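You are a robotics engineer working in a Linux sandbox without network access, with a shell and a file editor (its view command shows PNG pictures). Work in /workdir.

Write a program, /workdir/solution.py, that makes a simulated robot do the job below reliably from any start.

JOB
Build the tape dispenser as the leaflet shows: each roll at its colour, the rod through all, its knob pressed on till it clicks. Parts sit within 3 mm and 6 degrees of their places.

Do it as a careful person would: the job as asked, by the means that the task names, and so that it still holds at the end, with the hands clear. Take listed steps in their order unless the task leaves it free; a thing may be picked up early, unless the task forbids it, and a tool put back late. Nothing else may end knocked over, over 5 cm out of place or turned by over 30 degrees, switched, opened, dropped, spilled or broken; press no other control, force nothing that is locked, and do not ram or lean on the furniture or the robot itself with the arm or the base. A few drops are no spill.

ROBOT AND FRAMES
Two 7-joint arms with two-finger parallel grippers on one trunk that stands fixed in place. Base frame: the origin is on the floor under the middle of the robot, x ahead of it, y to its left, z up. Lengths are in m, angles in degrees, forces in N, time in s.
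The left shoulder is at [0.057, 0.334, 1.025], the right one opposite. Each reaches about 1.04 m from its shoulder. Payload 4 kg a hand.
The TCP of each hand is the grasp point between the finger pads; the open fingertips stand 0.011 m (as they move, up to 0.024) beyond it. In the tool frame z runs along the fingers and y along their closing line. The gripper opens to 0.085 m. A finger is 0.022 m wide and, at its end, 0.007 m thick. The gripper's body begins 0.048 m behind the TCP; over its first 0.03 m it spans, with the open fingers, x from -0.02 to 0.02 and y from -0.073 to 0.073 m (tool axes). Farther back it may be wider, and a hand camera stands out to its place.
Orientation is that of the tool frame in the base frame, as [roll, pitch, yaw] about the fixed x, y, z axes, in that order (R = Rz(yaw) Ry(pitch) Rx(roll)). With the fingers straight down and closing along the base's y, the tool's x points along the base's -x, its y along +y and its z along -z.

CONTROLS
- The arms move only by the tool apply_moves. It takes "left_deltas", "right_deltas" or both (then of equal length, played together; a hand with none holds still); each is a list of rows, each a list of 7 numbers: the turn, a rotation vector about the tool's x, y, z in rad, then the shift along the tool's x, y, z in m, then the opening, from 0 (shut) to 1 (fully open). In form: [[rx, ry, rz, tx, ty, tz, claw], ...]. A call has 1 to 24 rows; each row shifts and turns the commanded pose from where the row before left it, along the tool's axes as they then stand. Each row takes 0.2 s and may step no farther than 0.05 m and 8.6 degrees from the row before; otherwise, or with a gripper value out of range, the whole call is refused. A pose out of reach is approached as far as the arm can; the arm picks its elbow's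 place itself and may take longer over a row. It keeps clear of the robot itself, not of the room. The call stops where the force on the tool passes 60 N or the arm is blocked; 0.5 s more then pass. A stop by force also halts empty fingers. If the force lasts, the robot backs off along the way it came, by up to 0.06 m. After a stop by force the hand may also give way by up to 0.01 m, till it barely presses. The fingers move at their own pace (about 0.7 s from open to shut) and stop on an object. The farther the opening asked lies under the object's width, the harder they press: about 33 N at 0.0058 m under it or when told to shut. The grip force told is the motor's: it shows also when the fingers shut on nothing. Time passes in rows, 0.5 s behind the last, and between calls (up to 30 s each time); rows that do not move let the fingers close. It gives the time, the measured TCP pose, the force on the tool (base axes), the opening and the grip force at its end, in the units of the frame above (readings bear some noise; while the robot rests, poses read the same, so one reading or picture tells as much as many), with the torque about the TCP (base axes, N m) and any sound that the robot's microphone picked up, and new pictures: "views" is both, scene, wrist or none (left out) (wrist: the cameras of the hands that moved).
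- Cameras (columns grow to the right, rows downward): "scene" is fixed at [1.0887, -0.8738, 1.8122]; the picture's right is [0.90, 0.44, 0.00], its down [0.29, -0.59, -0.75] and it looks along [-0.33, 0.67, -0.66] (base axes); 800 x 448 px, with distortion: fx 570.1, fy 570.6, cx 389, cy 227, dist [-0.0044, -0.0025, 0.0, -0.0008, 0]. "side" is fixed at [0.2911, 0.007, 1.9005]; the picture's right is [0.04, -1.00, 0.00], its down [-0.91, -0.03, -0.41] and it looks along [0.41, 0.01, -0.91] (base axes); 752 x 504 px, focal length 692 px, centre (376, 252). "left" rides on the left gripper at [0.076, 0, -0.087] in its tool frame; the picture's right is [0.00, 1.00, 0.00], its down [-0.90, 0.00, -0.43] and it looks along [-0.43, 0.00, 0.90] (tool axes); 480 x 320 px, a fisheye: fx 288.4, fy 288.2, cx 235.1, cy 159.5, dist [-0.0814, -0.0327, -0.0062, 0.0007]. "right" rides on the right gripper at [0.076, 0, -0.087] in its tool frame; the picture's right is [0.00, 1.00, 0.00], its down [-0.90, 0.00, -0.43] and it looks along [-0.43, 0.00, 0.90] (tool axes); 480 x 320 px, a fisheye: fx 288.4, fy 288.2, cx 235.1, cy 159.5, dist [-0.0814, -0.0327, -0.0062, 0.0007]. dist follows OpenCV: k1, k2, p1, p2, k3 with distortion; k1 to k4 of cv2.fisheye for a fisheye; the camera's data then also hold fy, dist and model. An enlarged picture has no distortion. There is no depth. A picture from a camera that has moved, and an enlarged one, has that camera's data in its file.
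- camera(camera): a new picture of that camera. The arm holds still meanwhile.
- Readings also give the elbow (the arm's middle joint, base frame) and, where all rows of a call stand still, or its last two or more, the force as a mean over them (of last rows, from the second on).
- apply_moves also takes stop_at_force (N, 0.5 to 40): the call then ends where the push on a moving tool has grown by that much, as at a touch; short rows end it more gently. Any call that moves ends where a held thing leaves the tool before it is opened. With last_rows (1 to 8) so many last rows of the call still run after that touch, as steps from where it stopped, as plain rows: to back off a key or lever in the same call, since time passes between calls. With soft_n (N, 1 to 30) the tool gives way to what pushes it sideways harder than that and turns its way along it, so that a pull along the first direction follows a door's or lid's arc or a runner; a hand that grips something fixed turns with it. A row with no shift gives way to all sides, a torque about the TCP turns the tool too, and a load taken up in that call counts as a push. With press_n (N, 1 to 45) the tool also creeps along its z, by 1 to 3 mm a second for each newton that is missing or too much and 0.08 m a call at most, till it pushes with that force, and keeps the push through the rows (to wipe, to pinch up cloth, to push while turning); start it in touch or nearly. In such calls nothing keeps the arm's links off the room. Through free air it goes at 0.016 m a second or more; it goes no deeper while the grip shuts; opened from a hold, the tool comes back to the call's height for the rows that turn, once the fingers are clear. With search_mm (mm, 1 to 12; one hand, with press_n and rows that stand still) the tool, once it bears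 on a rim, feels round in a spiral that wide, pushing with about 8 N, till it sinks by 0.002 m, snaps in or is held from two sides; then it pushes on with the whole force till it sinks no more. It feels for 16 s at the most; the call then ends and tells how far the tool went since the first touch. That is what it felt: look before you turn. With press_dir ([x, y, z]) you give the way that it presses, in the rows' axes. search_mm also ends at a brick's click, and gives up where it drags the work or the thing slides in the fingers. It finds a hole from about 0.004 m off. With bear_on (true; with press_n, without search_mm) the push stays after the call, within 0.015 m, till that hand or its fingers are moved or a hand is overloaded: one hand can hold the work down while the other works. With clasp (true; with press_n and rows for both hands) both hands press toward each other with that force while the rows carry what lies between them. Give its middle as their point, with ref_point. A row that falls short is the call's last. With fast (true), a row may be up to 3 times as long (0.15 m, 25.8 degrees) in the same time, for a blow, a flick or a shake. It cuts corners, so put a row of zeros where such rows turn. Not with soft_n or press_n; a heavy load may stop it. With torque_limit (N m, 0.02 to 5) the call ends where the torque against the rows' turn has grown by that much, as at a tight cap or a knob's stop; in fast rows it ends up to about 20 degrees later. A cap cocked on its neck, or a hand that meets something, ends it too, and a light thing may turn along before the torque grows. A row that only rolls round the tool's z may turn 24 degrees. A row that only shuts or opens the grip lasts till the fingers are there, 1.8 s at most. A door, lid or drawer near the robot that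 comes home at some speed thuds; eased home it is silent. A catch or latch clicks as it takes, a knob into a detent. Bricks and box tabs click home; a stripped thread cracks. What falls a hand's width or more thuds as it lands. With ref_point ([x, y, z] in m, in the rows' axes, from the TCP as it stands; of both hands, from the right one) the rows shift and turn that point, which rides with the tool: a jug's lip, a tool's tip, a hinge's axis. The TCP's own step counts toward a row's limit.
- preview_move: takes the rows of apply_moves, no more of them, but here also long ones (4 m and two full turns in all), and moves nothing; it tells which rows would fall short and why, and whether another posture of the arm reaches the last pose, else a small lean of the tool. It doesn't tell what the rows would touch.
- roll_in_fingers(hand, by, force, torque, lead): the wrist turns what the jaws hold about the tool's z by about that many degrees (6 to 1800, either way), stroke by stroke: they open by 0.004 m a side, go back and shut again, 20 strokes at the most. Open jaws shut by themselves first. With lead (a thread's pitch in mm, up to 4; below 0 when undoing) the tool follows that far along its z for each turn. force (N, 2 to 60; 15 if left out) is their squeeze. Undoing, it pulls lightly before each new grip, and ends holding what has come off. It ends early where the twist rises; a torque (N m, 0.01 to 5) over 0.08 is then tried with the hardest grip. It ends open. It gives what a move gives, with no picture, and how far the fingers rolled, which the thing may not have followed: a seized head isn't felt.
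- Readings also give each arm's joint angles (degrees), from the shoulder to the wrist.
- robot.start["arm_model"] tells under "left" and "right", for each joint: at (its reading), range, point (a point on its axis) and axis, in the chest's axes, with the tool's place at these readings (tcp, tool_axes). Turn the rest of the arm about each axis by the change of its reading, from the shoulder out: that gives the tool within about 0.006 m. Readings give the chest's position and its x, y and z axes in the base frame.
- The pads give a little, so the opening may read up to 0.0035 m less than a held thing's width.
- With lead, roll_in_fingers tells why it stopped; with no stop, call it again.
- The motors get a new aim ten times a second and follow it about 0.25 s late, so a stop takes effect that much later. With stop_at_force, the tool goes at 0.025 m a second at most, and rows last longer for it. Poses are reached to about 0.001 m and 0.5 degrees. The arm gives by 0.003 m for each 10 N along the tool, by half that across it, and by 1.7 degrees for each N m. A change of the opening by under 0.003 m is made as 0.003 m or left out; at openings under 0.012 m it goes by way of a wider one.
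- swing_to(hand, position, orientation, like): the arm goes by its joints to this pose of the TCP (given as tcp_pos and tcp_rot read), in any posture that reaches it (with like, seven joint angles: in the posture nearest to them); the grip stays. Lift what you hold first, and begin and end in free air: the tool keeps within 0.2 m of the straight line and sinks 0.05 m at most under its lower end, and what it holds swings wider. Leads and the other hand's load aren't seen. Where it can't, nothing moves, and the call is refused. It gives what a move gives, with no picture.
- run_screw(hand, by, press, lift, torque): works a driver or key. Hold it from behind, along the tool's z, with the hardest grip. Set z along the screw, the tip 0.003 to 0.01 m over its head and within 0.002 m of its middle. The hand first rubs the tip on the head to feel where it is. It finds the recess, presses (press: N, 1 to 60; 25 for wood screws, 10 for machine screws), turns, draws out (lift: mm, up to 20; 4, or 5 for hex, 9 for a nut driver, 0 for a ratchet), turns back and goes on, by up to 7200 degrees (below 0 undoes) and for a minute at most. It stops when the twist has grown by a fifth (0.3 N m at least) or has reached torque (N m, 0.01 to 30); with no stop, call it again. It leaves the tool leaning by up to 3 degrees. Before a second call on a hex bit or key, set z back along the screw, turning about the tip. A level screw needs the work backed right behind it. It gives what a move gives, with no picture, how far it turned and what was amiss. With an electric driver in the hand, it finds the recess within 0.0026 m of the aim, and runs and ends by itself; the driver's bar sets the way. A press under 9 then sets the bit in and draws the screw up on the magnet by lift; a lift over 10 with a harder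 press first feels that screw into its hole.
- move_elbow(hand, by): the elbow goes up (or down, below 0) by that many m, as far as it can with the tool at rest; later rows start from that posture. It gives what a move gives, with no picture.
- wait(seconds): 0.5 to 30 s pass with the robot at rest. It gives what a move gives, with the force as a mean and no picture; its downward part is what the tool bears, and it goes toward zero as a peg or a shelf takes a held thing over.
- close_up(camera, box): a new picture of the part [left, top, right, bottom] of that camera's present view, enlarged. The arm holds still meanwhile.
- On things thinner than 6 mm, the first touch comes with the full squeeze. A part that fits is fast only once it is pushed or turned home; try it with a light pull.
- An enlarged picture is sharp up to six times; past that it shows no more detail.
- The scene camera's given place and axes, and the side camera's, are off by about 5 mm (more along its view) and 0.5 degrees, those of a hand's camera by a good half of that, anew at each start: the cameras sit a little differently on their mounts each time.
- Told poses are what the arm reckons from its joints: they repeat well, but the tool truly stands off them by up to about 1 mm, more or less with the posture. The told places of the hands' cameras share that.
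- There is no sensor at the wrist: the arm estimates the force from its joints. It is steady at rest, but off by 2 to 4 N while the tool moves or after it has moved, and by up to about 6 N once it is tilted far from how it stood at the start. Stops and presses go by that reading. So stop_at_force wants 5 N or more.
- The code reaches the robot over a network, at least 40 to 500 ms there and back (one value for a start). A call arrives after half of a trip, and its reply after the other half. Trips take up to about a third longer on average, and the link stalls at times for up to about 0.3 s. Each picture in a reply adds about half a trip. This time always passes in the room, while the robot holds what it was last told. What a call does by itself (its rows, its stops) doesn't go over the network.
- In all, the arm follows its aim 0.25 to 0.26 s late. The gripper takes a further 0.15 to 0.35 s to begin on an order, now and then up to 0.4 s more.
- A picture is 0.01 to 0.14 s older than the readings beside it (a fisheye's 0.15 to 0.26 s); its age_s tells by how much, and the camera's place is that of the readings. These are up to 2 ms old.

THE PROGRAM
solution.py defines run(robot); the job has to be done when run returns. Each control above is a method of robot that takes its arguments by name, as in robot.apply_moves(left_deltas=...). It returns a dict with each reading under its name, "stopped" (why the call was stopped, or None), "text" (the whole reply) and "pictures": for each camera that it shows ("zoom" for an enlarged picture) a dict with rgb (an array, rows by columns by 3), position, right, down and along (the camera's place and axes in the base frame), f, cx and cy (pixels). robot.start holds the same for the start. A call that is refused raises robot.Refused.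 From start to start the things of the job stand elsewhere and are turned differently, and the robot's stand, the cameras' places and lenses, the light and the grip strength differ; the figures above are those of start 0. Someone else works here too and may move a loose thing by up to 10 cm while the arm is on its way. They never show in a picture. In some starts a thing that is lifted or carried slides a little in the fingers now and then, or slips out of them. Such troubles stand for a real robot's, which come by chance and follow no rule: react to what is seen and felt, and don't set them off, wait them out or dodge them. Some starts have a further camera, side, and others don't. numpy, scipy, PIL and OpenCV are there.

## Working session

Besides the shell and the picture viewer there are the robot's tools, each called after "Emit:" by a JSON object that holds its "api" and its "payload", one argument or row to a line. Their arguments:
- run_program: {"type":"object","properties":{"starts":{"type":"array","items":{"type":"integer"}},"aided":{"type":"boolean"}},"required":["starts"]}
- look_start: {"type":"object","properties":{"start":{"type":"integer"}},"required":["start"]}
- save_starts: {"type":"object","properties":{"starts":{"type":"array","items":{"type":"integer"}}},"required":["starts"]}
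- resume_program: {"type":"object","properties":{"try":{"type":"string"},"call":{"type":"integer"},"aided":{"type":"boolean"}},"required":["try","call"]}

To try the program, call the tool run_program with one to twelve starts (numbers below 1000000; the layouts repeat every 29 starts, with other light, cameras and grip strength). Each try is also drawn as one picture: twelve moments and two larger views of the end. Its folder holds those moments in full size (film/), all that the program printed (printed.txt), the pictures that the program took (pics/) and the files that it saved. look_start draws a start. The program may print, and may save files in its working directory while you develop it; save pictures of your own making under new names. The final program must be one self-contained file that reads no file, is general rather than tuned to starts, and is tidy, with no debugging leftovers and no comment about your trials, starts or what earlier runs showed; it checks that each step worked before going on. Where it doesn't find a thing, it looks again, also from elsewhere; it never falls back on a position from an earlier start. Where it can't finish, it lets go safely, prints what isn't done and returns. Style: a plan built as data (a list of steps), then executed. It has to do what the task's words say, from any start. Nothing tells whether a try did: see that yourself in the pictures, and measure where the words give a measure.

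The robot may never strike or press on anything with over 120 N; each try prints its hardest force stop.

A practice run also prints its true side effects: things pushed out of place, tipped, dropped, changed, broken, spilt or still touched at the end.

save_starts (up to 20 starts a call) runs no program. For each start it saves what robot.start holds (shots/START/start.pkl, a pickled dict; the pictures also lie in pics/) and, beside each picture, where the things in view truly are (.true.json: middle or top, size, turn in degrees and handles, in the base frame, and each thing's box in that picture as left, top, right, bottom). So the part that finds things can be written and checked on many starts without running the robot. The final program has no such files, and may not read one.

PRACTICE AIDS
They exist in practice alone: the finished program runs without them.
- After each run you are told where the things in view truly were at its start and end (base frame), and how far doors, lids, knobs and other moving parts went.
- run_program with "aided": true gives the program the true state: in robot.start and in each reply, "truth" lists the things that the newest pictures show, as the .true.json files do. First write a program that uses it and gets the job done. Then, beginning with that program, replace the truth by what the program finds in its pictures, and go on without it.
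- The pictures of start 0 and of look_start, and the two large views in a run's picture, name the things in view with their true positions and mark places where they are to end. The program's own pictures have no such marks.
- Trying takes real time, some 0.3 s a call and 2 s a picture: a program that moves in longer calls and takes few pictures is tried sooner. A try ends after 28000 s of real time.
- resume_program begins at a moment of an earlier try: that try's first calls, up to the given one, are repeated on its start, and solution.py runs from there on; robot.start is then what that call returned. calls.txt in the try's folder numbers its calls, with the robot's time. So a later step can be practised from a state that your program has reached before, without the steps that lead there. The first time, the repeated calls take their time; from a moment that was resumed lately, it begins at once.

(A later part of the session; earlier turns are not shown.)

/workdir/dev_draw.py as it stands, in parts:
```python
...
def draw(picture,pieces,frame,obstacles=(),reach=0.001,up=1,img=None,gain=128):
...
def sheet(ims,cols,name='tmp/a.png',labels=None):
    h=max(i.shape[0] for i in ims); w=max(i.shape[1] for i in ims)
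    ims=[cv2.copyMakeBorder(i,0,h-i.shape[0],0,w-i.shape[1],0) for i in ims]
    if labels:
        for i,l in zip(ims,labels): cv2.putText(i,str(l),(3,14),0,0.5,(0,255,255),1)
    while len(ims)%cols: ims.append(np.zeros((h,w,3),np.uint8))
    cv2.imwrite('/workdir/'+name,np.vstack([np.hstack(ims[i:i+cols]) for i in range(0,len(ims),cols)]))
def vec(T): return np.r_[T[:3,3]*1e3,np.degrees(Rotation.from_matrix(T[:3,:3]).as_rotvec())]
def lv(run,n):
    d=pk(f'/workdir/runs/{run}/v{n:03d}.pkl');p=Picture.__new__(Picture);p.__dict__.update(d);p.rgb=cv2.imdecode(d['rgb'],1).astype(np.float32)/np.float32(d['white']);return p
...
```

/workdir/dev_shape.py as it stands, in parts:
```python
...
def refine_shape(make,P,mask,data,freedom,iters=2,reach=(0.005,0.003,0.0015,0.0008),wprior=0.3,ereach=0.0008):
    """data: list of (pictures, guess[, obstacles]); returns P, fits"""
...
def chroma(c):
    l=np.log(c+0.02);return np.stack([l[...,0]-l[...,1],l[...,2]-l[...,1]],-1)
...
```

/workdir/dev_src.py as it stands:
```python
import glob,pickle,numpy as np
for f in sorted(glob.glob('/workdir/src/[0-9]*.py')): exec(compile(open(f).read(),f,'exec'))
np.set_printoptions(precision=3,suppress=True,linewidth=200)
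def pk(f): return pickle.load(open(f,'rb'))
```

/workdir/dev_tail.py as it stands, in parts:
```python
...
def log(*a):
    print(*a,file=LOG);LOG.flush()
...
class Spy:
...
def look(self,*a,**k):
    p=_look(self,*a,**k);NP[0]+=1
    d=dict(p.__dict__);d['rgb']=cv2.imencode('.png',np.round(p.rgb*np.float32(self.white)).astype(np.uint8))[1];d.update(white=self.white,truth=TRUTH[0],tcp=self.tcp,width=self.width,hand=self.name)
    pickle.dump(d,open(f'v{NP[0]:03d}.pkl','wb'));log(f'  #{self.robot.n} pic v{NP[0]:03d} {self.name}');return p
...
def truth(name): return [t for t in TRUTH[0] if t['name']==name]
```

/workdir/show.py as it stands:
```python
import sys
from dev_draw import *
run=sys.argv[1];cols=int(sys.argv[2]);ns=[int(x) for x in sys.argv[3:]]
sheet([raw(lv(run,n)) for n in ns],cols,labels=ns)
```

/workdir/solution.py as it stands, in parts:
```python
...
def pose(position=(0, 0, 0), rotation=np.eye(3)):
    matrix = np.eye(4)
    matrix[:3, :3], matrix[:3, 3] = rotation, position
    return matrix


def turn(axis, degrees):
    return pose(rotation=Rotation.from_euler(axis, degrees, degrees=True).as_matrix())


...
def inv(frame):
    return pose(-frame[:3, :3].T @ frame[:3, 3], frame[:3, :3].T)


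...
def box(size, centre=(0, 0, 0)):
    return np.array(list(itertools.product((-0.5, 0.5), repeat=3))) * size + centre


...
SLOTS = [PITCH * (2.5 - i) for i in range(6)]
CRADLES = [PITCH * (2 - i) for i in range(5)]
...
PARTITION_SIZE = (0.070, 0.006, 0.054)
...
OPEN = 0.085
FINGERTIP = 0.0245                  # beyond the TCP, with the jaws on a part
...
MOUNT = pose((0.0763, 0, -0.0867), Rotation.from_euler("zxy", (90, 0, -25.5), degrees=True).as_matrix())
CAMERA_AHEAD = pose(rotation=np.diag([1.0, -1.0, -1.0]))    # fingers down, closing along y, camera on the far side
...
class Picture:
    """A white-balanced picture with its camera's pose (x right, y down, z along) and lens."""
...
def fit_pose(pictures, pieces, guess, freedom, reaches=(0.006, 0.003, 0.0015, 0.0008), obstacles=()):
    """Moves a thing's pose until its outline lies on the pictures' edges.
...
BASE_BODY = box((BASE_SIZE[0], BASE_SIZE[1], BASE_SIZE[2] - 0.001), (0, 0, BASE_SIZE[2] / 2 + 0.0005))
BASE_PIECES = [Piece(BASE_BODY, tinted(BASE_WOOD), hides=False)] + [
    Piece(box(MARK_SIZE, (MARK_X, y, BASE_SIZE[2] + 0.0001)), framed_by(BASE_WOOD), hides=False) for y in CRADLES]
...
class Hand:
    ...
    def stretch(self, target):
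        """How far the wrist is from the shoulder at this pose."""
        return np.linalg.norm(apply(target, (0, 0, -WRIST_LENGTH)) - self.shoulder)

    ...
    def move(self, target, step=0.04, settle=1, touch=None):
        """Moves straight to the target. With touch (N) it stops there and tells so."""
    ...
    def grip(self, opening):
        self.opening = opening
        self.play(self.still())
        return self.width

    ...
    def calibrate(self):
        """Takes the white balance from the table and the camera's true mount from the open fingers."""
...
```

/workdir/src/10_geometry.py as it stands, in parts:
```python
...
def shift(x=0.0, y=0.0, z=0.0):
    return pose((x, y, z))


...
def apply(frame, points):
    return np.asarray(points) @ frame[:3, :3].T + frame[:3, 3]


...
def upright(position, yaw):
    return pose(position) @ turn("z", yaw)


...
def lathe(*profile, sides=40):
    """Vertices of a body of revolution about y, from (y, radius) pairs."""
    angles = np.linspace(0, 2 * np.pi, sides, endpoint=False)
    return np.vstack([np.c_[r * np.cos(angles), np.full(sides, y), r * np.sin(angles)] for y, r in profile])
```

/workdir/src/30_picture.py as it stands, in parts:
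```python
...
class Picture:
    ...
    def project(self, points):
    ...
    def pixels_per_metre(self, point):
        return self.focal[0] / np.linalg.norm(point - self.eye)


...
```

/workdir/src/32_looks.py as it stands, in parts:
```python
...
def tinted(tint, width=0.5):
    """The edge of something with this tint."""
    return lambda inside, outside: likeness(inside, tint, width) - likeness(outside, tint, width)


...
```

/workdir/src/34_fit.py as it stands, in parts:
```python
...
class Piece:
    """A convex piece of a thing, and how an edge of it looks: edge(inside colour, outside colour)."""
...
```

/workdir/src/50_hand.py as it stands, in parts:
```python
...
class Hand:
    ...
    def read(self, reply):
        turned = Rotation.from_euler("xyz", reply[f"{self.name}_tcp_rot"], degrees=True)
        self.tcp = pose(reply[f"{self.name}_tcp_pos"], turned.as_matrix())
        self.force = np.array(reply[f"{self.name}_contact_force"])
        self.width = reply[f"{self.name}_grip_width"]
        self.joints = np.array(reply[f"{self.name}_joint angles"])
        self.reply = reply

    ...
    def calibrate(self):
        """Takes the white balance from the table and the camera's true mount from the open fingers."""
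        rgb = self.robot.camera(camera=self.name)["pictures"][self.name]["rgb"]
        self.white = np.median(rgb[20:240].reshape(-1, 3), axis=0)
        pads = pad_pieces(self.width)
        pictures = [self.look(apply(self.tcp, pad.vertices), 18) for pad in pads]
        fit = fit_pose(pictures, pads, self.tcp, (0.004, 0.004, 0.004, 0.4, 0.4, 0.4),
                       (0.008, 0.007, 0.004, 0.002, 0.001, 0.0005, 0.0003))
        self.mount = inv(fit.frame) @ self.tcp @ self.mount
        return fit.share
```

View /workdir/tmp/a.png

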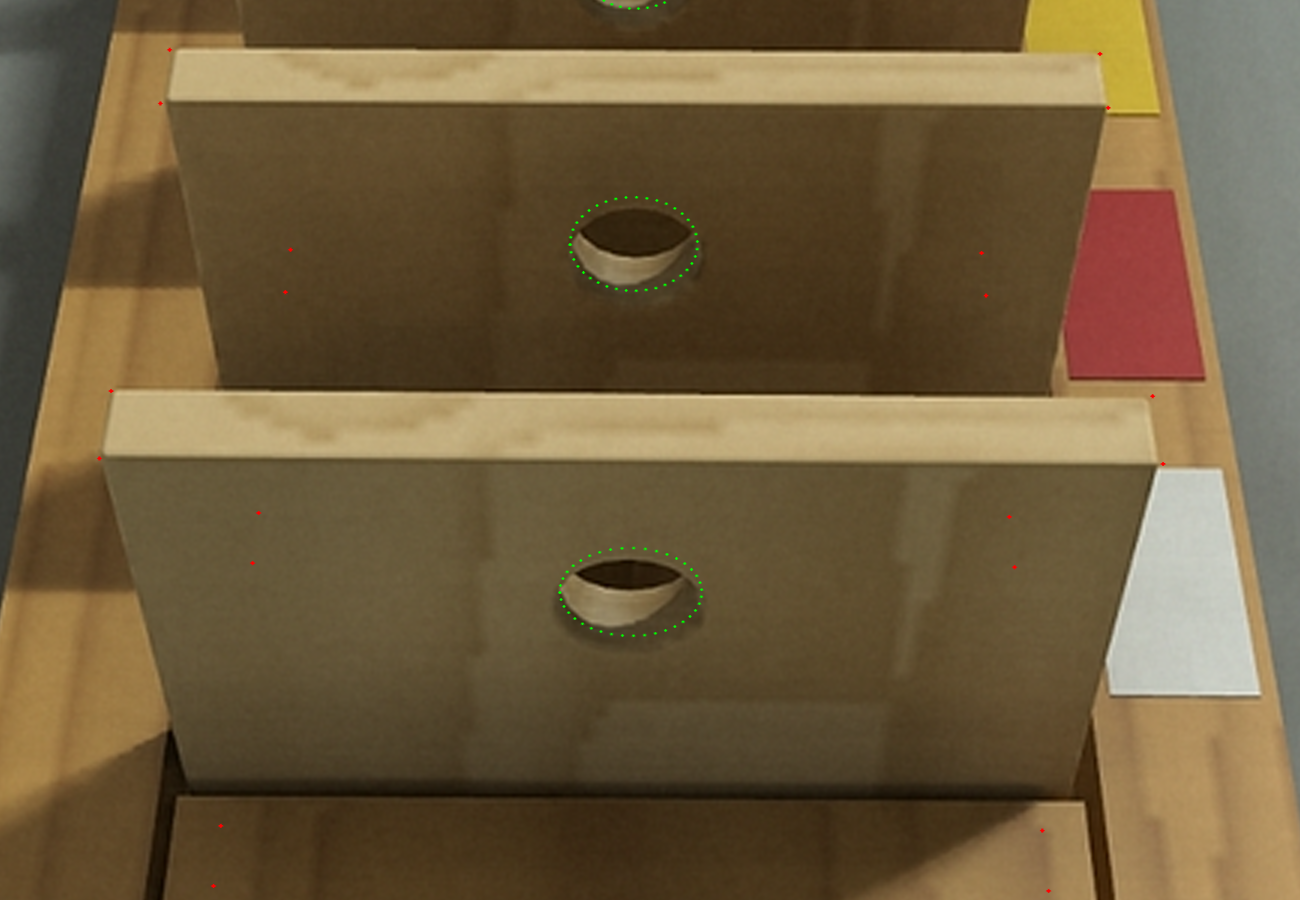

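```bash
cd /workdir && cat > t_rod.py <<'E'
from dev_shape import *
run='007_start0'
pics=[lv(run,n) for n in range(53,62)]
t=[t for t in pics[0].truth if t['name']=='steel rod'][0];print(t)
print([t for t in lv(run,62).truth if t['name'] in('rod knob',)])
P=upright(t['centre'],t['yaw']-180)
for n in (54,57,60):
    p=lv(run,n);c=p.project(apply(P,(0,-0.097,0.0))).astype(int);print(chroma(p.rgb[c[1]-20:c[1]+20,c[0]-20:c[0]+20]).reshape(-1,2).mean(0))
anyedge=lambda i,o:np.clip(3*np.linalg.norm(i-o,axis=-1)/(i.mean(-1)+o.mean(-1)+0.05),0,1)
def rod(Q):
    r,L,R,H,c1,c2,c3,c4=Q
    a=np.linspace(0,np.pi/2,5)
    prof=[(-c1+c1*np.sin(x),R-c1+c1*np.cos(x)) for x in a]+[(-H+c2-c2*np.sin(x),R-c2+c2*np.cos(x)) for x in a]
    return [Piece(lathe(*prof),tinted((0.55,-0.75),0.7)),Piece(lathe((-0.005,r),(L-c3,r),(L,r-c4)),anyedge)]
Q=np.array([3.5,194,11,20,2,3.5,1.5,1.5])*1e-3
G=P@shift(0,-0.087,0)
use=[pics[i] for i in (0,1,2,4,5,6,7)]
Q,f=refine_shape(rod,Q,[1]*8,[(use,G)],(0.002,0.002,0.002,1,0,1),iters=3,wprior=0.1)
print(vec(f[0].frame),f[0].share,vec(G))
sheet([draw(p,rod(Q),f[0].frame) for p in use[1:]],3)
pics=[lv(run,n) for n in range(62,65)]
t=[t for t in pics[0].truth if t['name']=='rod knob'][0];P=upright(t['centre'],t['yaw'])
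for p in pics:
    c=p.project(P[:3,3]).astype(int);q=p.rgb[c[1]-20:c[1]+20,c[0]-20:c[0]+20].reshape(-1,3);print(chroma(q).mean(0),q.mean(0))
def knob(Q):
    R,H,c1,c2,c3=Q
    return [Piece(lathe((-H/2,R-c1),(-H/2+c1,R),(H/2-c2,R),(H/2,R-c3)),lambda i,o:tinted((-0.34,0.36),0.7)(o,i))]
Q=np.array([11,22,1,2,2])*1e-3
Q,f=refine_shape(knob,Q,[1]*5,[(pics,P)],(0.002,0.002,0.002,1,0,2),iters=3,wprior=0.1)
print(vec(f[0].frame),f[0].share,vec(P))
a=np.linspace(0,2*np.pi,30);ims=[draw(p,knob(Q),f[0].frame) for p in pics]
for q in pics[1].project(apply(f[0].frame,np.c_[0.004*np.cos(a),0*a-Q[1]/2,0.004*np.sin(a)])): cv2.circle(ims[1],tuple(np.int32(q*16)),12,(0,255,255),-1,cv2.LINE_AA,4)
sheet(ims,3,'tmp/b.png')
cv2.imwrite('tmp/a.png',np.vstack([cv2.imread('tmp/a.png'),cv2.imread('tmp/b.png')]))
E
python3 t_rod.py
```

```text
{'name': 'steel rod', 'centre': [0.645, -0.256, 0.758], 'size': [0.022, 0.022, 0.214], 'yaw': 176.0, 'tilt': 90, 'foot_top_z': [0.745, 0.771]}
[{'name': 'rod knob', 'centre': [0.643, 0.264, 0.755], 'size': [0.022, 0.022, 0.022], 'yaw': 0.0, 'tilt': 90, 'foot_top_z': [0.743, 0.767]}]
[ 0.278 -0.318]
[ 0.329 -0.37 ]
[ 0.299 -0.374]
[  3.436 192.721  10.794  20.156   1.571   1.622   1.461   3.263] med px 0.49668124647452316
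[  3.453 192.581  11.083  20.101   0.117   0.008   1.433   3.324] med px 0.4975717416238723
[  3.458 192.566  11.08   20.025   0.009  -0.09    1.448   3.324] med px 0.47923790633575436
[ 639.189 -341.751  755.693    1.116   -0.039   -4.306] 0.7074363992172211 [ 638.931 -342.788  758.       0.       0.      -4.   ]
[-0.007  0.006] [0.348 0.35  0.352]
[-0.001 -0.004] [0.362 0.362 0.361]
[-0.002 -0.001] [0.455 0.456 0.457]
[11.001 22.091  0.809  2.038  2.146] med px 0.13827626933365877
[10.886 22.047  0.397  2.029  2.228] med px 0.1517686689183506
[10.871 22.057  0.379  2.019  2.22 ] med px 0.13683074308772802
[643.266 264.275 755.056   0.695   0.     -0.081] 0.2626728110599078 [643. 264. 755.   0.   0.   0.]
```

View /workdir/tmp/a.png

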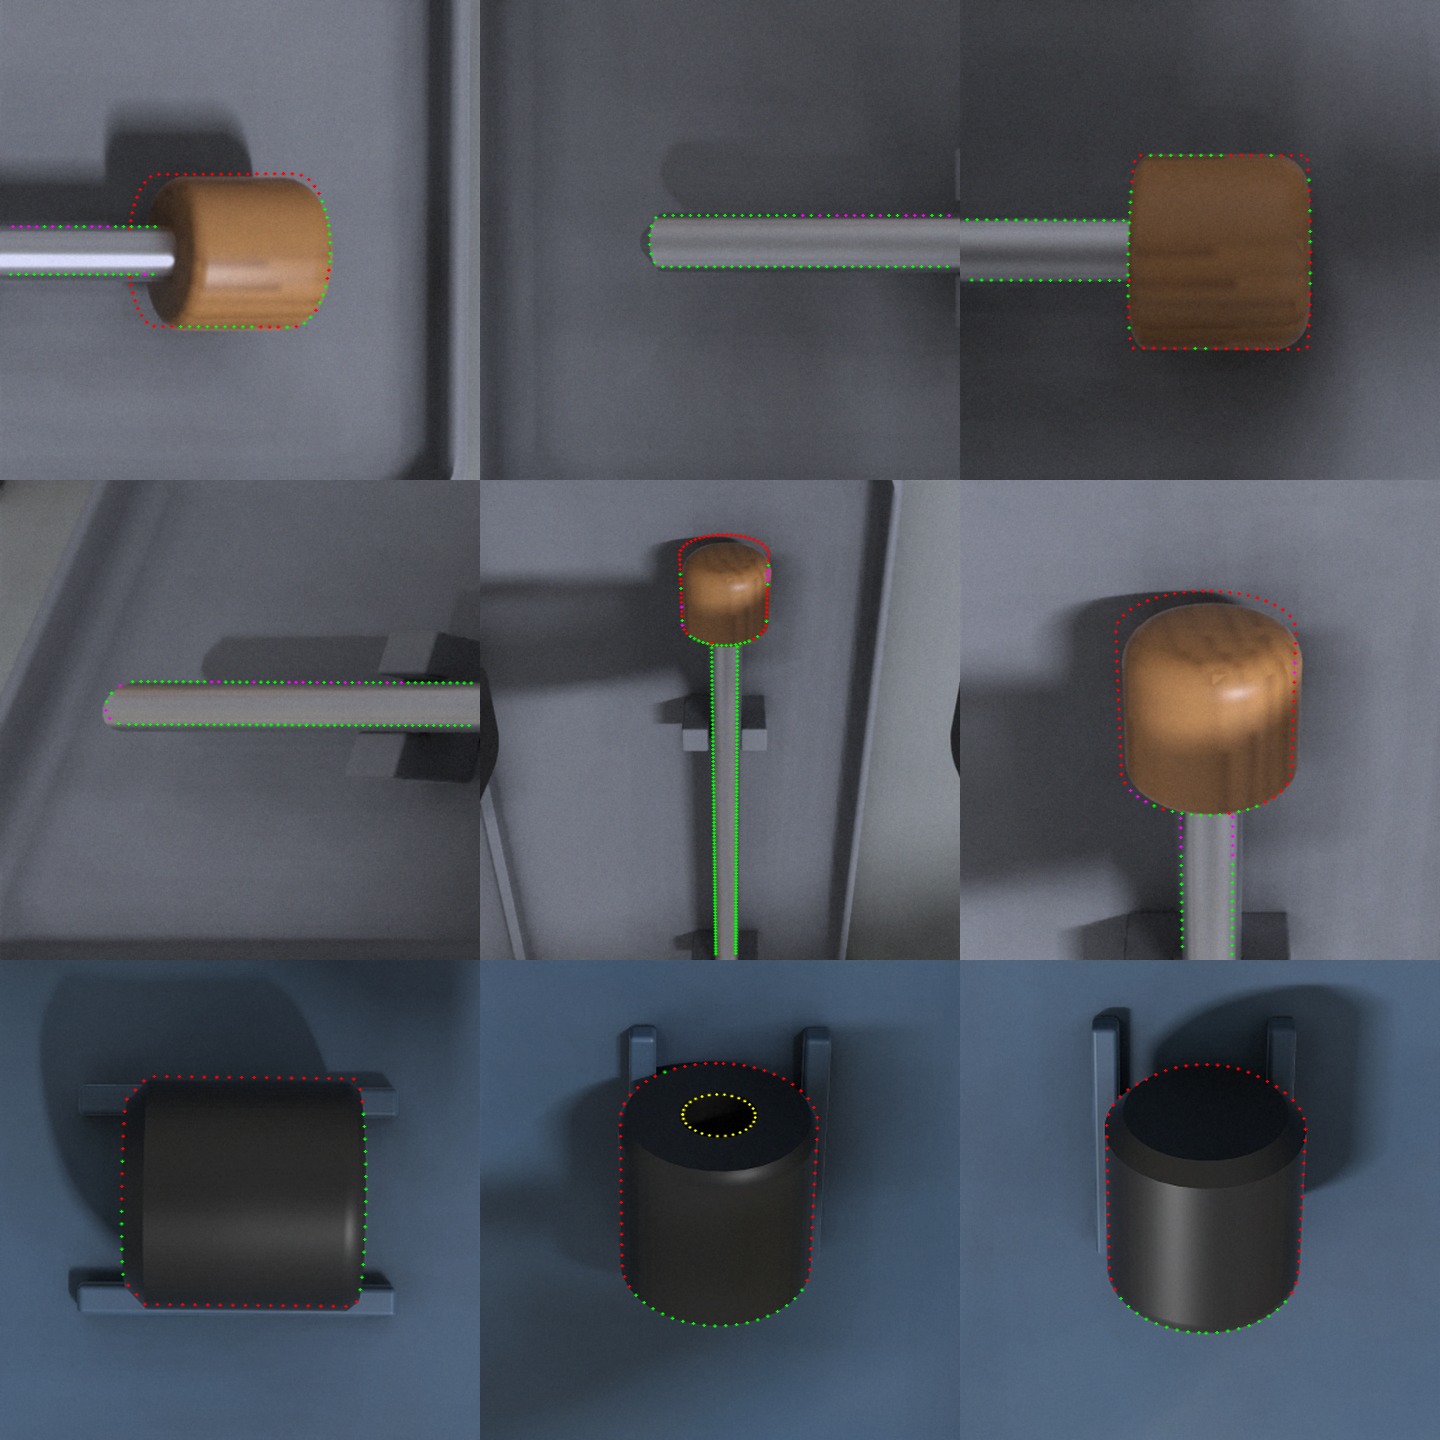

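```bash
cd /workdir && cat > t_rod.py <<'E'
from dev_draw import *
run='007_start0'
for n,pts in ((54,[(240,200),(250,300),(170,215),(50,240),(50,275)]),(57,[(250,200),(250,300),(60,250)]),(60,[(230,220),(250,300),(250,400)]),(7,[(245,100),(245,300),(90,130)]),(32,[(150,250),(300,175),(150,120),(200,320),(200,370)]),(62,[(240,200),(240,400),(200,60)])):
    p=lv(run,n);print(n,p.white,[ (chroma(p.rgb[y-3:y+4,x-3:x+4].mean((0,1))).round(2).tolist(),round(float(p.rgb[y-3:y+4,x-3:x+4].mean()),2)) for x,y in pts])
for n,x,y0,y1 in ((54,50,218,292),(55,300,205,280),(57,60,212,290)):
    p=lv(run,n);print(n,(p.rgb[y0:y1:2,x-20:x+20].mean((1,2))*100).astype(int),p.pixels_per_metre(np.array([0.64,-0.34 if n!=55 else -0.16,0.758]))/1e3)
print([t for t in lv(run,53).truth if t['name']=='steel rod'])
E
python3 t_rod.py; sed -n 160,164p runs/007_start0/calls.txt | cut -c1-200
```

```text
54 [146. 146. 131.] [([0.33000001311302185, -0.38999998569488525], 0.75), ([0.30000001192092896, -0.3700000047683716], 0.98), ([0.25999999046325684, -0.25999999046325684], 0.32), ([-0.009999999776482582, 0.07999999821186066], 1.02), ([-0.019999999552965164, 0.07000000029802322], 0.77)]
57 [146. 146. 131.] [([0.30000001192092896, -0.3100000023841858], 0.61), ([0.33000001311302185, -0.3499999940395355], 0.46), ([-0.009999999776482582, 0.03999999910593033], 0.68)]
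60 [146. 146. 131.] [([0.30000001192092896, -0.4000000059604645], 1.06), ([0.3100000023841858, -0.33000001311302185], 0.59), ([-0.009999999776482582, 0.05000000074505806], 0.99)]
7 [127. 131. 129.] [([0.18000000715255737, -0.3700000047683716], 0.77), ([0.15000000596046448, -0.3100000023841858], 1.26), ([0.17000000178813934, -0.33000001311302185], 0.6)]
32 [127. 131. 129.] [([0.18000000715255737, -0.38999998569488525], 0.62), ([0.15000000596046448, -0.30000001192092896], 1.27), ([0.2800000011920929, -0.5299999713897705], 0.48), ([0.3199999928474426, -0.6399999856948853], 0.39), ([0.27000001072883606, -0.5400000214576721], 0.39)]
62 [127. 131. 129.] [([-0.0, 0.0], 0.33), ([-0.23000000417232513, 0.20999999344348907], 0.67), ([-0.20999999344348907, 0.1899999976158142], 0.38)]
54 [ 42  43  49  51  61  67  73  92  98  99  99 102 103 103 100 101 104 116 148 175 177 177 177 176 156 118 103  95  82  67  67  75  81  79  80  80  79] 6.522893821922834
55 [ 50  49  51  50  44  43  54  76  88  88  91  96 100 101  99  96  93  89  87  85  86  88  93  96  99 101 100  96  97  97  89  56  48  47  52  54  55  55] 6.805442360082066
57 [ 43  42  41  49  66  91  93  98 101 103 106 104 103 100  95  90  84  78  72  67  62  60  58  60  62  66  71  74  76  76  73  69  69  64  54  37  38  38  36] 8.363261295406875
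[{'name': 'steel rod', 'centre': [0.645, -0.256, 0.758], 'size': [0.022, 0.022, 0.214], 'yaw': 176.0, 'tilt': 90, 'foot_top_z': [0.745, 0.771]}]
160 246.9 s apply_moves
161 247.1 s camera
162 249.6 s apply_moves
163 249.9 s close_up
164 250.3 s close_up
```

```bash
cd /workdir && cat > exp4.py <<'E'
def lean(p): return turn('y',-p)
def run(robot):
    robot=Spy(robot)
    L,R=Hand(robot,'left'),Hand(robot,'right')
    home={h:pose((0.6,0.3*h.side,1.0))@lean(25)@CAMERA_AHEAD for h in(L,R)}
    R.opening=L.opening=OPEN
    for h in(L,R):
        h.move(home[h],settle=5);log('calib',h.calibrate(),vec(inv(MOUNT)@h.mount));h.look()
    robot.camera(camera='scene')
    b=truth('dispenser base')[0];B=upright(np.array(b['centre'])-[0,0,0.012],b['yaw']+90)
    t=truth('steel rod')[0];ROD=upright(t['centre'],t['yaw']-180)@shift(0,-0.087,0)
    t=truth('rod knob')[0];K=upright(t['centre'],t['yaw'])
    def base(h):
        nonlocal B
        parts=[apply(B,box(PARTITION_SIZE,(0,y,0.035))) for y in SLOTS]+[apply(B@shift(0,y,0.042),lathe((-.01,.028),(.01,.028))) for y in CRADLES]
        f=fit_pose([h.look(apply(B,BASE_BODY))],BASE_PIECES,B,(0.003,0.003,0.002,0,0,1),obstacles=parts);B=f.frame;log('base',vec(B),f.share)
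    R.move(B@shift(-0.08,-0.03,0.15)@lean(25)@CAMERA_AHEAD);base(R)
    R.move(home[R])
    T=30
    G=shift(0,-0.0135,0)@turn('z',-90)@lean(-T)@CAMERA_AHEAD@shift(z=0.006-FINGERTIP)
    R.opening=0.036
    R.move(shift(z=0.06)@ROD@G);R.look();R.look(apply(ROD,box((0.04,0.04,0.04),(0,-0.01,0))))
    R.move(ROD@G,0.02);R.look();R.grip(0);tipbox=box((0.04,0.04,0.04),(0,0.19,0));R.look(apply(ROD,tipbox))
    R.move(shift(z=0.05)@ROD@G,0.02);R.look(apply(shift(z=0.05)@ROD,tipbox));log(truth('steel rod'))
    p=20
    S=lambda y:B@shift(0,SLOTS[-1]-0.003+y,0.0467)@lean(p)
    log('stretch',R.stretch(S(0)@G))
    R.move(shift(z=0.02)@S(-0.22)@G,0.02);R.move(S(-0.204)@G,0.02);R.look();R.look(apply(S(-0.204),tipbox));log(truth('steel rod'),vec(S(-0.204)@shift(0,0.087,0)))
    L.move(B@shift(-0.08,-0.06,0.13)@lean(25)@CAMERA_AHEAD);L.look();L.look(apply(S(-0.204),tipbox))
    L.move(B@shift(-0.08,0.06,0.15)@lean(25)@CAMERA_AHEAD)
    for y in (-0.184,-0.15,-0.115,-0.08,-0.045,-0.01,-0.001):
        R.move(S(y)@G,0.005,touch=6);base(L);R.look();log(truth('steel rod'),truth('dispenser base'))
    L.move(home[L])
    GK=shift(0,0.004,0)@turn('z',90)@lean(-T)@CAMERA_AHEAD@shift(z=0.006-FINGERTIP)
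    L.opening=0.036;kb=box((0.04,0.04,0.04))
    L.move(shift(z=0.06)@K@GK);L.look();L.look(apply(K,kb))
    L.move(K@GK,0.02);L.grip(0);L.look(apply(K,kb));L.move(shift(z=0.08)@K@GK,0.02)
    SK=lambda y:S(0.194+0.011+y)
    L.move(shift(z=0.03)@SK(0.02)@GK,0.02);L.move(SK(0.02)@GK,0.02);L.look();L.look(apply(SK(0),kb));log(truth('rod knob'),vec(SK(0.02)))
    for y in (0.002,-0.003,-0.006,-0.009,-0.012,-0.015):
        L.move(SK(y)@GK,0.002,settle=3,touch=40);L.look(apply(SK(0),kb));log(y,truth('rod knob'),truth('steel rod'),R.robot.wait(seconds=0.5)['right_contact_force'])
E
cat src/[0-9]*.py dev_tail.py exp4.py > solution.py
```

```text
(no output)
```

Emit:
{"api": "resume_program", "payload": {
  "try": "007_start0",
  "call": 161,
  "aided": true
}}

```text
start 0: the program crashed; ended at 250 s after 2 calls; force stops 0; side effects: none; picture: runs/008_start0/film.png
truly, at the start (base frame, m): dispenser base middle [0.756, 0.01, 0.752], turned -94.0 degrees; partition middle [0.735, 0.405, 0.771], turned -90.0 degrees; partition middle [0.735, 0.367, 0.771], turned -90.0 degrees; partition middle [0.735, 0.329, 0.771], turned -90.0 degrees; partition middle [0.735, 0.291, 0.771], turned -90.0 degrees; partition middle [0.735, 0.253, 0.771], turned -90.0 degrees; partition middle [0.735, 0.215, 0.771], turned -90.0 degrees; satin roll middle [0.736, -0.313, 0.772], turned -94.0 degrees; satin roll middle [0.748, -0.16, 0.772], turned -94.0 degrees; satin roll middle [0.732, -0.364, 0.772], turned -94.0 degrees; satin roll middle [0.74, -0.262, 0.772], turned -94.0 degrees; satin roll middle [0.744, -0.211, 0.772], turned -94.0 degrees; steel rod middle [0.645, -0.256, 0.758], turned 176.0 degrees; rod knob middle [0.643, 0.264, 0.755],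 turned 0.0 degrees; satin roll tray middle [0.701, -0.259, 0.749], turned -94.0 degrees
truly, at the end (base frame, m): dispenser base middle [0.758, 0.009, 0.752], turned -94.0 degrees; partition middle [0.764, 0.095, 0.775], turned -94.0 degrees; partition middle [0.761, 0.06, 0.775], turned -94.0 degrees; partition middle [0.759, 0.026, 0.775], turned -94.0 degrees; partition middle [0.756, -0.009, 0.775], turned -94.0 degrees; partition middle [0.754, -0.043, 0.775], turned -94.0 degrees; partition middle [0.751, -0.078, 0.775], turned -94.0 degrees; satin roll middle [0.763, 0.08, 0.782], turned -94.0 degrees; satin roll middle [0.76, 0.044, 0.782], turned -94.0 degrees; satin roll middle [0.757, 0.01, 0.782], turned -96.0 degrees; satin roll middle [0.755, -0.024, 0.782], turned -95.0 degrees; satin roll middle [0.752, -0.06, 0.782], turned -94.0 degrees; steel rod middle [0.645, -0.256, 0.758], turned 176.0 degrees; rod knob middle [0.643, 0.264, 0.755], turned 0.0 degrees; satin roll tray middle [0.701, -0.259, 0.749], turned -94.0 degrees; partition tray middle [0.7, 0.311, 0.748], turned -90.0 degrees
Traceback (most recent call last):
  File "solution.py", line 483, in run
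    h.move(home[h],settle=5);log('calib',h.calibrate(),vec(inv(MOUNT)@h.mount));h.look()
                                         ~~~~~~~~~~~^^
  File "solution.py", line 439, in calibrate
    pictures = [self.look(apply(self.tcp, pad.vertices), 18) for pad in pads]
                ~~~~~~~~~^^^^^^^^^^^^^^^^^^^^^^^^^^^^^^^^^^^
  File "solution.py", line 471, in look
    p=_look(self,*a,**k);NP[0]+=1
  File "solution.py", line 427, in look
    whole = Picture(self.robot.start["pictures"][self.name], frame)
                    ~~~~~~~~~~~~~~~~~~~~~~~~~~~~^^^^^^^^^^^
KeyError: 'left'
```

```bash
cd /workdir && python3 - <<'E'
s=open('src/50_hand.py').read()
s=s.replace('''whole = Picture(self.robot.start["pictures"][self.name], frame)''','''whole = Picture(self.lens, frame)''')
s=s.replace('''        rgb = self.robot.camera(camera=self.name)["pictures"][self.name]["rgb"]
        self.white = np.median(rgb[20:240].reshape(-1, 3), axis=0)''','''        self.lens = self.robot.camera(camera=self.name)["pictures"][self.name]
        self.white = np.median(self.lens["rgb"][20:240].reshape(-1, 3), axis=0)''')
open('src/50_hand.py','w').write(s)
E
cat src/[0-9]*.py dev_tail.py exp4.py > solution.py
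```

```text
(no output)
```

Emit:
{"api": "resume_program", "payload": {
  "try": "007_start0",
  "call": 161,
  "aided": true
}}

```text
start 0: the program ran to its end; ended at 359 s after 82 calls; force stops 0; side effects: partition tray is still touched; dispenser rod is still touched; dispenser knob is still touched; picture: runs/009_start0/film.png
truly, at the start (base frame, m): dispenser base middle [0.756, 0.01, 0.752], turned -94.0 degrees; partition middle [0.735, 0.405, 0.771], turned -90.0 degrees; partition middle [0.735, 0.367, 0.771], turned -90.0 degrees; partition middle [0.735, 0.329, 0.771], turned -90.0 degrees; partition middle [0.735, 0.291, 0.771], turned -90.0 degrees; partition middle [0.735, 0.253, 0.771], turned -90.0 degrees; partition middle [0.735, 0.215, 0.771], turned -90.0 degrees; satin roll middle [0.736, -0.313, 0.772], turned -94.0 degrees; satin roll middle [0.748, -0.16, 0.772], turned -94.0 degrees; satin roll middle [0.732, -0.364, 0.772], turned -94.0 degrees; satin roll middle [0.74, -0.262, 0.772], turned -94.0 degrees; satin roll middle [0.744, -0.211, 0.772], turned -94.0 degrees; steel rod middle [0.645, -0.256, 0.758], turned 176.0 degrees; rod knob middle [0.643, 0.264, 0.755], turned 0.0 degrees; satin roll tray middle [0.701, -0.259, 0.749], turned -94.0 degrees
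truly, at the end (base frame, m): dispenser base middle [0.759, 0.0, 0.752], turned -95.0 degrees; partition middle [0.766, 0.086, 0.775], turned -95.0 degrees; partition middle [0.763, 0.05, 0.775], turned -95.0 degrees; partition middle [0.76, 0.017, 0.775], turned -95.0 degrees; partition middle [0.757, -0.018, 0.775], turned -95.0 degrees; partition middle [0.754, -0.052, 0.775], turned -95.0 degrees; partition middle [0.751, -0.085, 0.775], turned -95.0 degrees; satin roll middle [0.764, 0.063, 0.782], turned -95.0 degrees; satin roll middle [0.762, 0.035, 0.782], turned -95.0 degrees; satin roll middle [0.759, 0.001, 0.782], turned -95.0 degrees; satin roll middle [0.756, -0.033, 0.782], turned -95.0 degrees; satin roll middle [0.753, -0.069, 0.782], turned -95.0 degrees; steel rod middle [0.757, -0.001, 0.785], turned 175.0 degrees; rod knob middle [0.774, 0.12, 0.813], turned 125.0 degrees; partition tray middle [0.845, 0.151, 0.788], turned -101.0 degrees; satin roll tray middle [0.701, -0.259, 0.749], turned -94.0 degrees
```

```bash
cd /workdir && sed -e "s/'name': //g; s/'size': \[[^]]*\], //g; s/, 'foot_top_z': \[[^]]*\]//g" runs/009_start0/log.txt | cut -c1-230 | grep -v "pic v" | tail -62
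```

```text
  #1 t249.2 apply l p [ 600.4  299.7 1000.4] F [0.1, -0.6, 0.6] w 0.0853 q [ -3  19 -10  99   9  38 -11]
calib 0.9484536082474226 [-1.92 -0.32 -1.24  0.31  0.12 -0.34]
  #6 t254.2 apply r p [ 600.  -300.3  999.5] F [-0.2, 0.6, -0.6] w 0.0853 q [ 8 18  5 99  0 38 -3]
calib 0.8163265306122449 [ 0.78 -5.02  0.36 -0.03  0.13  0.19]
  #12 t258.9 apply r p [676.2 -15.7 889.7] F [0.3, -0.4, -0.3] w 0.0853 q [ 41  47  14  72   7  43 -41]
base [757.8    9.74 741.48   0.     0.    -4.28] 0.9716814159292035
  #14 t262.0 apply r p [ 599.4 -300.1  999.4] F [0.7, 0.2, -0.2] w 0.0853 q [  7  18   4 100   0  37  -4]
  #15 t266.1 apply r p [ 637.1 -365.6  833.1] F [0.1, 1.4, -0.4] w 0.0369 q [-14  53  10  71 -40  71 -55]
  #18 t268.7 apply r p [ 637.7 -365.7  773.6] F [-1.8, -0.3, 0.2] w 0.0369 q [-14  58   9  72 -41  65 -51]
  #20 t270.6 apply r p [ 637.9 -365.7  773.9] F [-1.7, -0.2, 0.3] w 0.0216 q [-14  58   9  72 -41  65 -51]
  #22 t272.6 apply r p [ 637.5 -365.9  823.2] F [-1.0, 1.9, -2.6] w 0.0216 q [-14  54  10  72 -40  70 -54]
[{'steel rod', 'centre': [0.645, -0.256, 0.807], 'yaw': 175.0, 'tilt': 90}]
stretch 0.5907921320358248
  #24 t275.1 apply r p [ 727.3 -321.4  822.8] F [-0.3, 1.0, -1.5] w 0.0216 q [-12  54   4  76 -51  49 -40]
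  #25 t276.4 apply r p [ 729.4 -305.4  803.2] F [-0.2, 0.5, -0.5] w 0.0216 q [-11  55   3  77 -52  46 -40]
[{'steel rod', 'centre': [0.743, -0.196, 0.787], 'yaw': 175.0, 'tilt': 90}] [ 742.37 -196.43  788.18   -0.75  -19.99   -4.24]
  #28 t280.3 apply l p [673.5 -44.6 871.1] F [-0.4, -1.7, 1.2] w 0.0853 q [ 37  50   0  66  19  44 -45]
  #31 t282.8 apply l p [682.4  75.8 891.2] F [1.3, -0.9, 2.3] w 0.0853 q [ 25  42  -2  80  18  36 -35]
  #32 t284.8 apply r p [ 730.2 -285.5  803. ] F [0.4, 0.6, -0.1] w 0.0216 q [ -9  55   3  78 -53  44 -40]
base [757.09   8.58 739.8    0.     0.    -4.29] 0.998
[{'steel rod', 'centre': [0.743, -0.176, 0.787], 'yaw': 175.0, 'tilt': 90}] [{'dispenser base', 'centre': [0.758, 0.009, 0.752], 'yaw': -94.0, 'tilt': 0}]
  #35 t288.0 apply r p [ 731.6 -252.6  801.5] F [-0.8, 1.4, -1.3] w 0.0216 q [ -6  55   2  78 -54  42 -42]
base [757.04   8.52 739.79   0.     0.    -4.3 ] 0.9960629921259843
[{'steel rod', 'centre': [0.745, -0.143, 0.786], 'yaw': 175.0, 'tilt': 90}] [{'dispenser base', 'centre': [0.758, 0.009, 0.752], 'yaw': -94.0, 'tilt': 0}]
  #38 t291.2 apply r p [ 734.8 -217.7  801.3] F [0.6, 0.6, -1.3] w 0.0216 q [ -3  55   2  79 -54  40 -45]
base [757.04   8.55 739.79   0.     0.    -4.3 ] 0.9960629921259843
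[{'steel rod', 'centre': [0.748, -0.108, 0.786], 'yaw': 175.0, 'tilt': 90}] [{'dispenser base', 'centre': [0.758, 0.009, 0.752], 'yaw': -94.0, 'tilt': 0}]
  #41 t294.7 apply r p [ 737.  -182.7  801.1] F [-0.3, 1.2, -0.8] w 0.0216 q [  1  55   2  78 -54  38 -47]
base [757.05   8.48 739.8    0.     0.    -4.31] 0.9960629921259843
[{'steel rod', 'centre': [0.75, -0.074, 0.785], 'yaw': 175.0, 'tilt': 90}] [{'dispenser base', 'centre': [0.758, 0.009, 0.752], 'yaw': -94.0, 'tilt': 0}]
  #44 t297.9 apply r p [ 739.2 -148.3  800.8] F [0.0, 1.1, 0.3] w 0.0216 q [  4  55   2  77 -54  36 -50]
base [757.04   8.54 739.8    0.     0.    -4.29] 0.9960629921259843
[{'steel rod', 'centre': [0.753, -0.039, 0.785], 'yaw': 175.0, 'tilt': 90}] [{'dispenser base', 'centre': [0.758, 0.009, 0.752], 'yaw': -94.0, 'tilt': 0}]
  #47 t301.4 apply r p [ 742.7 -112.7  800.4] F [0.0, 1.1, -0.8] w 0.0216 q [  8  56   3  76 -54  35 -54]
base [757.02   8.56 739.78   0.     0.    -4.29] 0.9980314960629921
[{'steel rod', 'centre': [0.756, -0.004, 0.786], 'yaw': 176.0, 'tilt': 90}] [{'dispenser base', 'centre': [0.758, 0.009, 0.752], 'yaw': -94.0, 'tilt': 0}]
  #50 t303.7 apply r p [ 742.4 -104.5  800.6] F [0.0, 0.8, -1.4] w 0.0216 q [  9  56   3  76 -54  35 -55]
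base [757.04   8.55 739.8    0.     0.    -4.3 ] 0.9862204724409449
[{'steel rod', 'centre': [0.756, 0.005, 0.785], 'yaw': 176.0, 'tilt': 90}] [{'dispenser base', 'centre': [0.758, 0.009, 0.752], 'yaw': -94.0, 'tilt': 0}]
  #53 t307.0 apply l p [599.8 299.8 999.8] F [0.8, -0.8, 0.4] w 0.0853 q [ -4  19 -11  99   9  38 -11]
  #54 t310.9 apply l p [643.4 277.2 830.8] F [1.7, 1.1, 0.2] w 0.036 q [-12  53  -4  72 -30  64 -65]
  #57 t313.2 apply l p [643.  277.6 770.5] F [0.4, -0.1, 1.3] w 0.036 q [-12  58  -4  74 -31  58 -61]
  #58 t314.6 apply l p [643.  277.5 770.8] F [0.3, 0.0, 1.1] w 0.0228 q [-12  58  -4  74 -31  58 -61]
  #60 t316.8 apply l p [643.1 277.3 850.5] F [0.4, 1.3, 0.2] w 0.0228 q [-12  51  -4  71 -29  66 -66]
  #61 t319.5 apply l p [763.4 156.9 830.6] F [-0.3, 0.0, -2.0] w 0.0228 q [ -3  58  -9  64 -33  46 -60]
  #62 t320.8 apply l p [768.1 158.  822.8] F [-2.6, 2.3, 23.8] w 0.0216 q [ -4  59 -10  64 -34  44 -58]
[{'rod knob', 'centre': [0.773, 0.147, 0.81], 'yaw': 125.0, 'tilt': 106}] [767.18 143.42 786.5   -0.75 -19.99  -4.25]
  #65 t326.4 apply l p [770.9 151.8 823.5] F [-0.3, 0.0, 3.5] w 0.0216 q [ -2  59  -9  64 -34  43 -59] stops so far: 1 stopped in row 18 (left hand): the arm was blocked (hand on something outside); the commanded pose is now the m
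0.002 [{'rod knob', 'centre': [0.775, 0.141, 0.81], 'yaw': 127.0, 'tilt': 105}] [{'steel rod', 'centre': [0.757, 0.004, 0.785], 'yaw': 175.0, 'tilt': 90}] [-1.3, 1.5, -0.8]
  #68 t332.5 apply l p [769.8 143.6 824.4] F [2.0, 11.0, 27.2] w 0.0216 q [ -2  59  -9  65 -34  42 -59] stops so far: 1
-0.003 [{'rod knob', 'centre': [0.775, 0.133, 0.811], 'yaw': 126.0, 'tilt': 105}] [{'steel rod', 'centre': [0.757, 0.004, 0.785], 'yaw': 175.0, 'tilt': 90}] [-1.0, -0.8, -1.5]
  #71 t338.8 apply l p [769.2 139.7 825. ] F [-1.6, 2.2, 5.6] w 0.0216 q [ -2  59  -9  64 -35  43 -60] stops so far: 2 stopped in row 17 (left hand): the arm was blocked (hand on something outside); the commanded pose is now the m
-0.006 [{'rod knob', 'centre': [0.774, 0.129, 0.812], 'yaw': 124.0, 'tilt': 106}] [{'steel rod', 'centre': [0.757, 0.002, 0.785], 'yaw': 175.0, 'tilt': 90}] [-1.4, -0.4, 1.2]
  #74 t344.6 apply l p [769.7 136.9 824.8] F [-1.3, 10.9, 29.8] w 0.0216 q [ -1  59  -9  64 -34  43 -60] stops so far: 2
-0.009 [{'rod knob', 'centre': [0.774, 0.126, 0.812], 'yaw': 125.0, 'tilt': 105}] [{'steel rod', 'centre': [0.757, 0.001, 0.785], 'yaw': 175.0, 'tilt': 90}] [-1.3, -1.0, 0.8]
  #77 t350.9 apply l p [769.8 134.8 825.5] F [-2.1, 1.3, 4.5] w 0.0216 q [ -1  59  -9  64 -35  43 -60] stops so far: 3 stopped in row 17 (left hand): the arm was blocked (hand on something outside); the commanded pose is now the m
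-0.012 [{'rod knob', 'centre': [0.774, 0.124, 0.813], 'yaw': 124.0, 'tilt': 106}] [{'steel rod', 'centre': [0.757, 0.0, 0.785], 'yaw': 175.0, 'tilt': 90}] [0.0, -1.3, 0.3]
  #80 t356.9 apply l p [769.7 131.5 825.8] F [-0.3, 12.5, 30.9] w 0.0216 q [ -1  59  -9  64 -35  42 -60] stops so far: 3
-0.015 [{'rod knob', 'centre': [0.774, 0.12, 0.813], 'yaw': 125.0, 'tilt': 106}] [{'steel rod', 'centre': [0.757, -0.001, 0.785], 'yaw': 175.0, 'tilt': 90}] [0.5, -2.7, -0.2]
```

View /workdir/runs/009_start0/film.png

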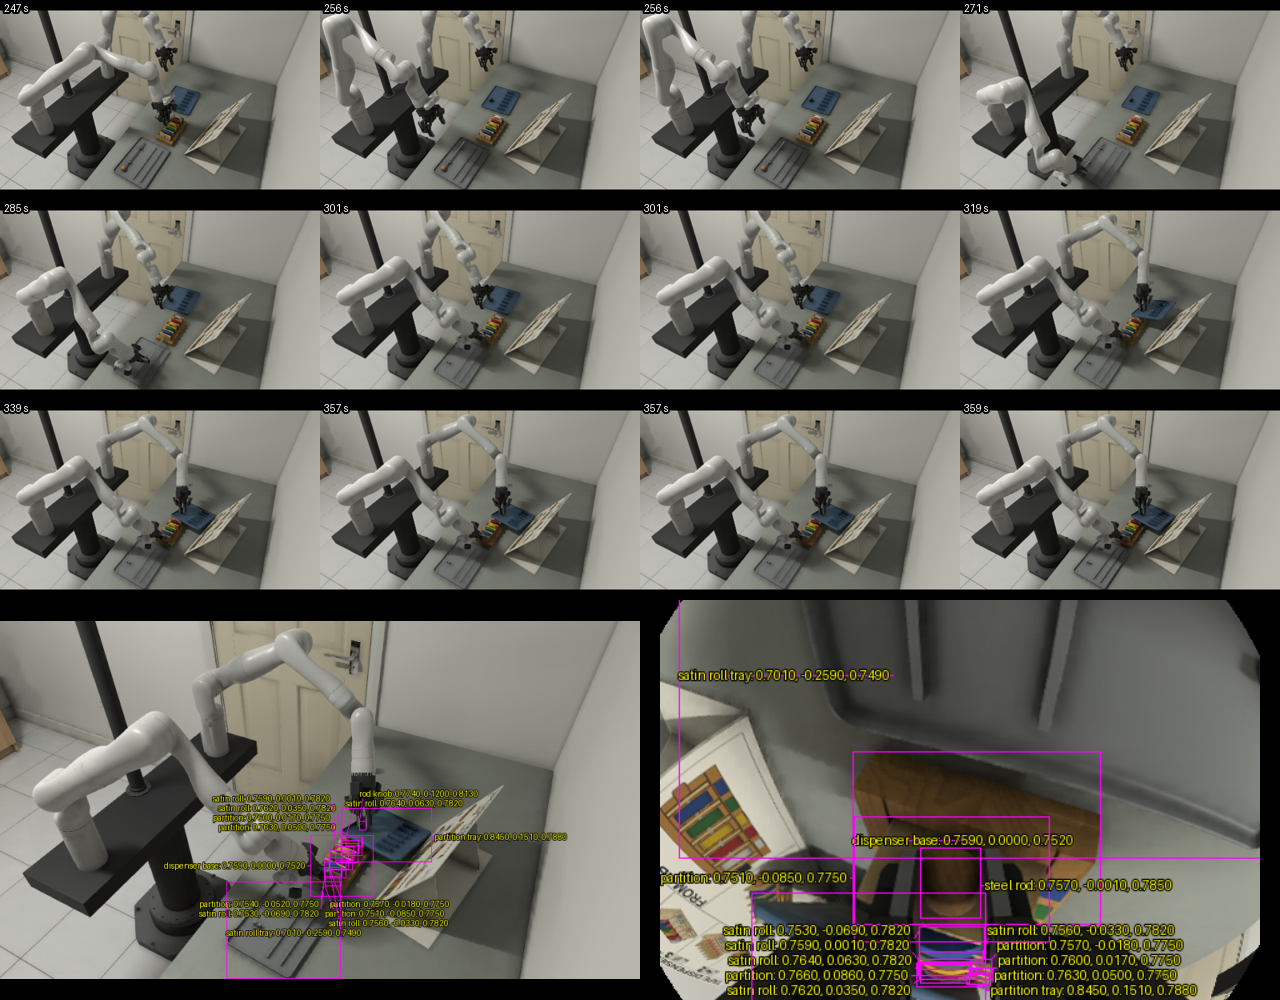

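```bash
cd /workdir && grep "pic v" runs/009_start0/log.txt | awk '{printf "%s:%s%s ",$1,$3,substr($4,1,1)}'; python3 show.py 009_start0 4 8 9 12 13 14 16 17 15 28 33 34 35
```

```text
#3:v001l #4:v002l #5:v003l #8:v004r #9:v005r #10:v006r #13:v007r #16:v008r #17:v009r #19:v010r #21:v011r #23:v012r #26:v013r #27:v014r #29:v015l #30:v016l #33:v017l #34:v018r #36:v019l #37:v020r #39:v021l #40:v022r #42:v023l #43:v024r #45:v025l #46:v026r #48:v027l #49:v028r #51:v029l #52:v030r #55:v031l #56:v032l #59:v033l #63:v034l #64:v035l #66:v036l #69:v037l #72:v038l #75:v039l #78:v040l #81:v041l 
```

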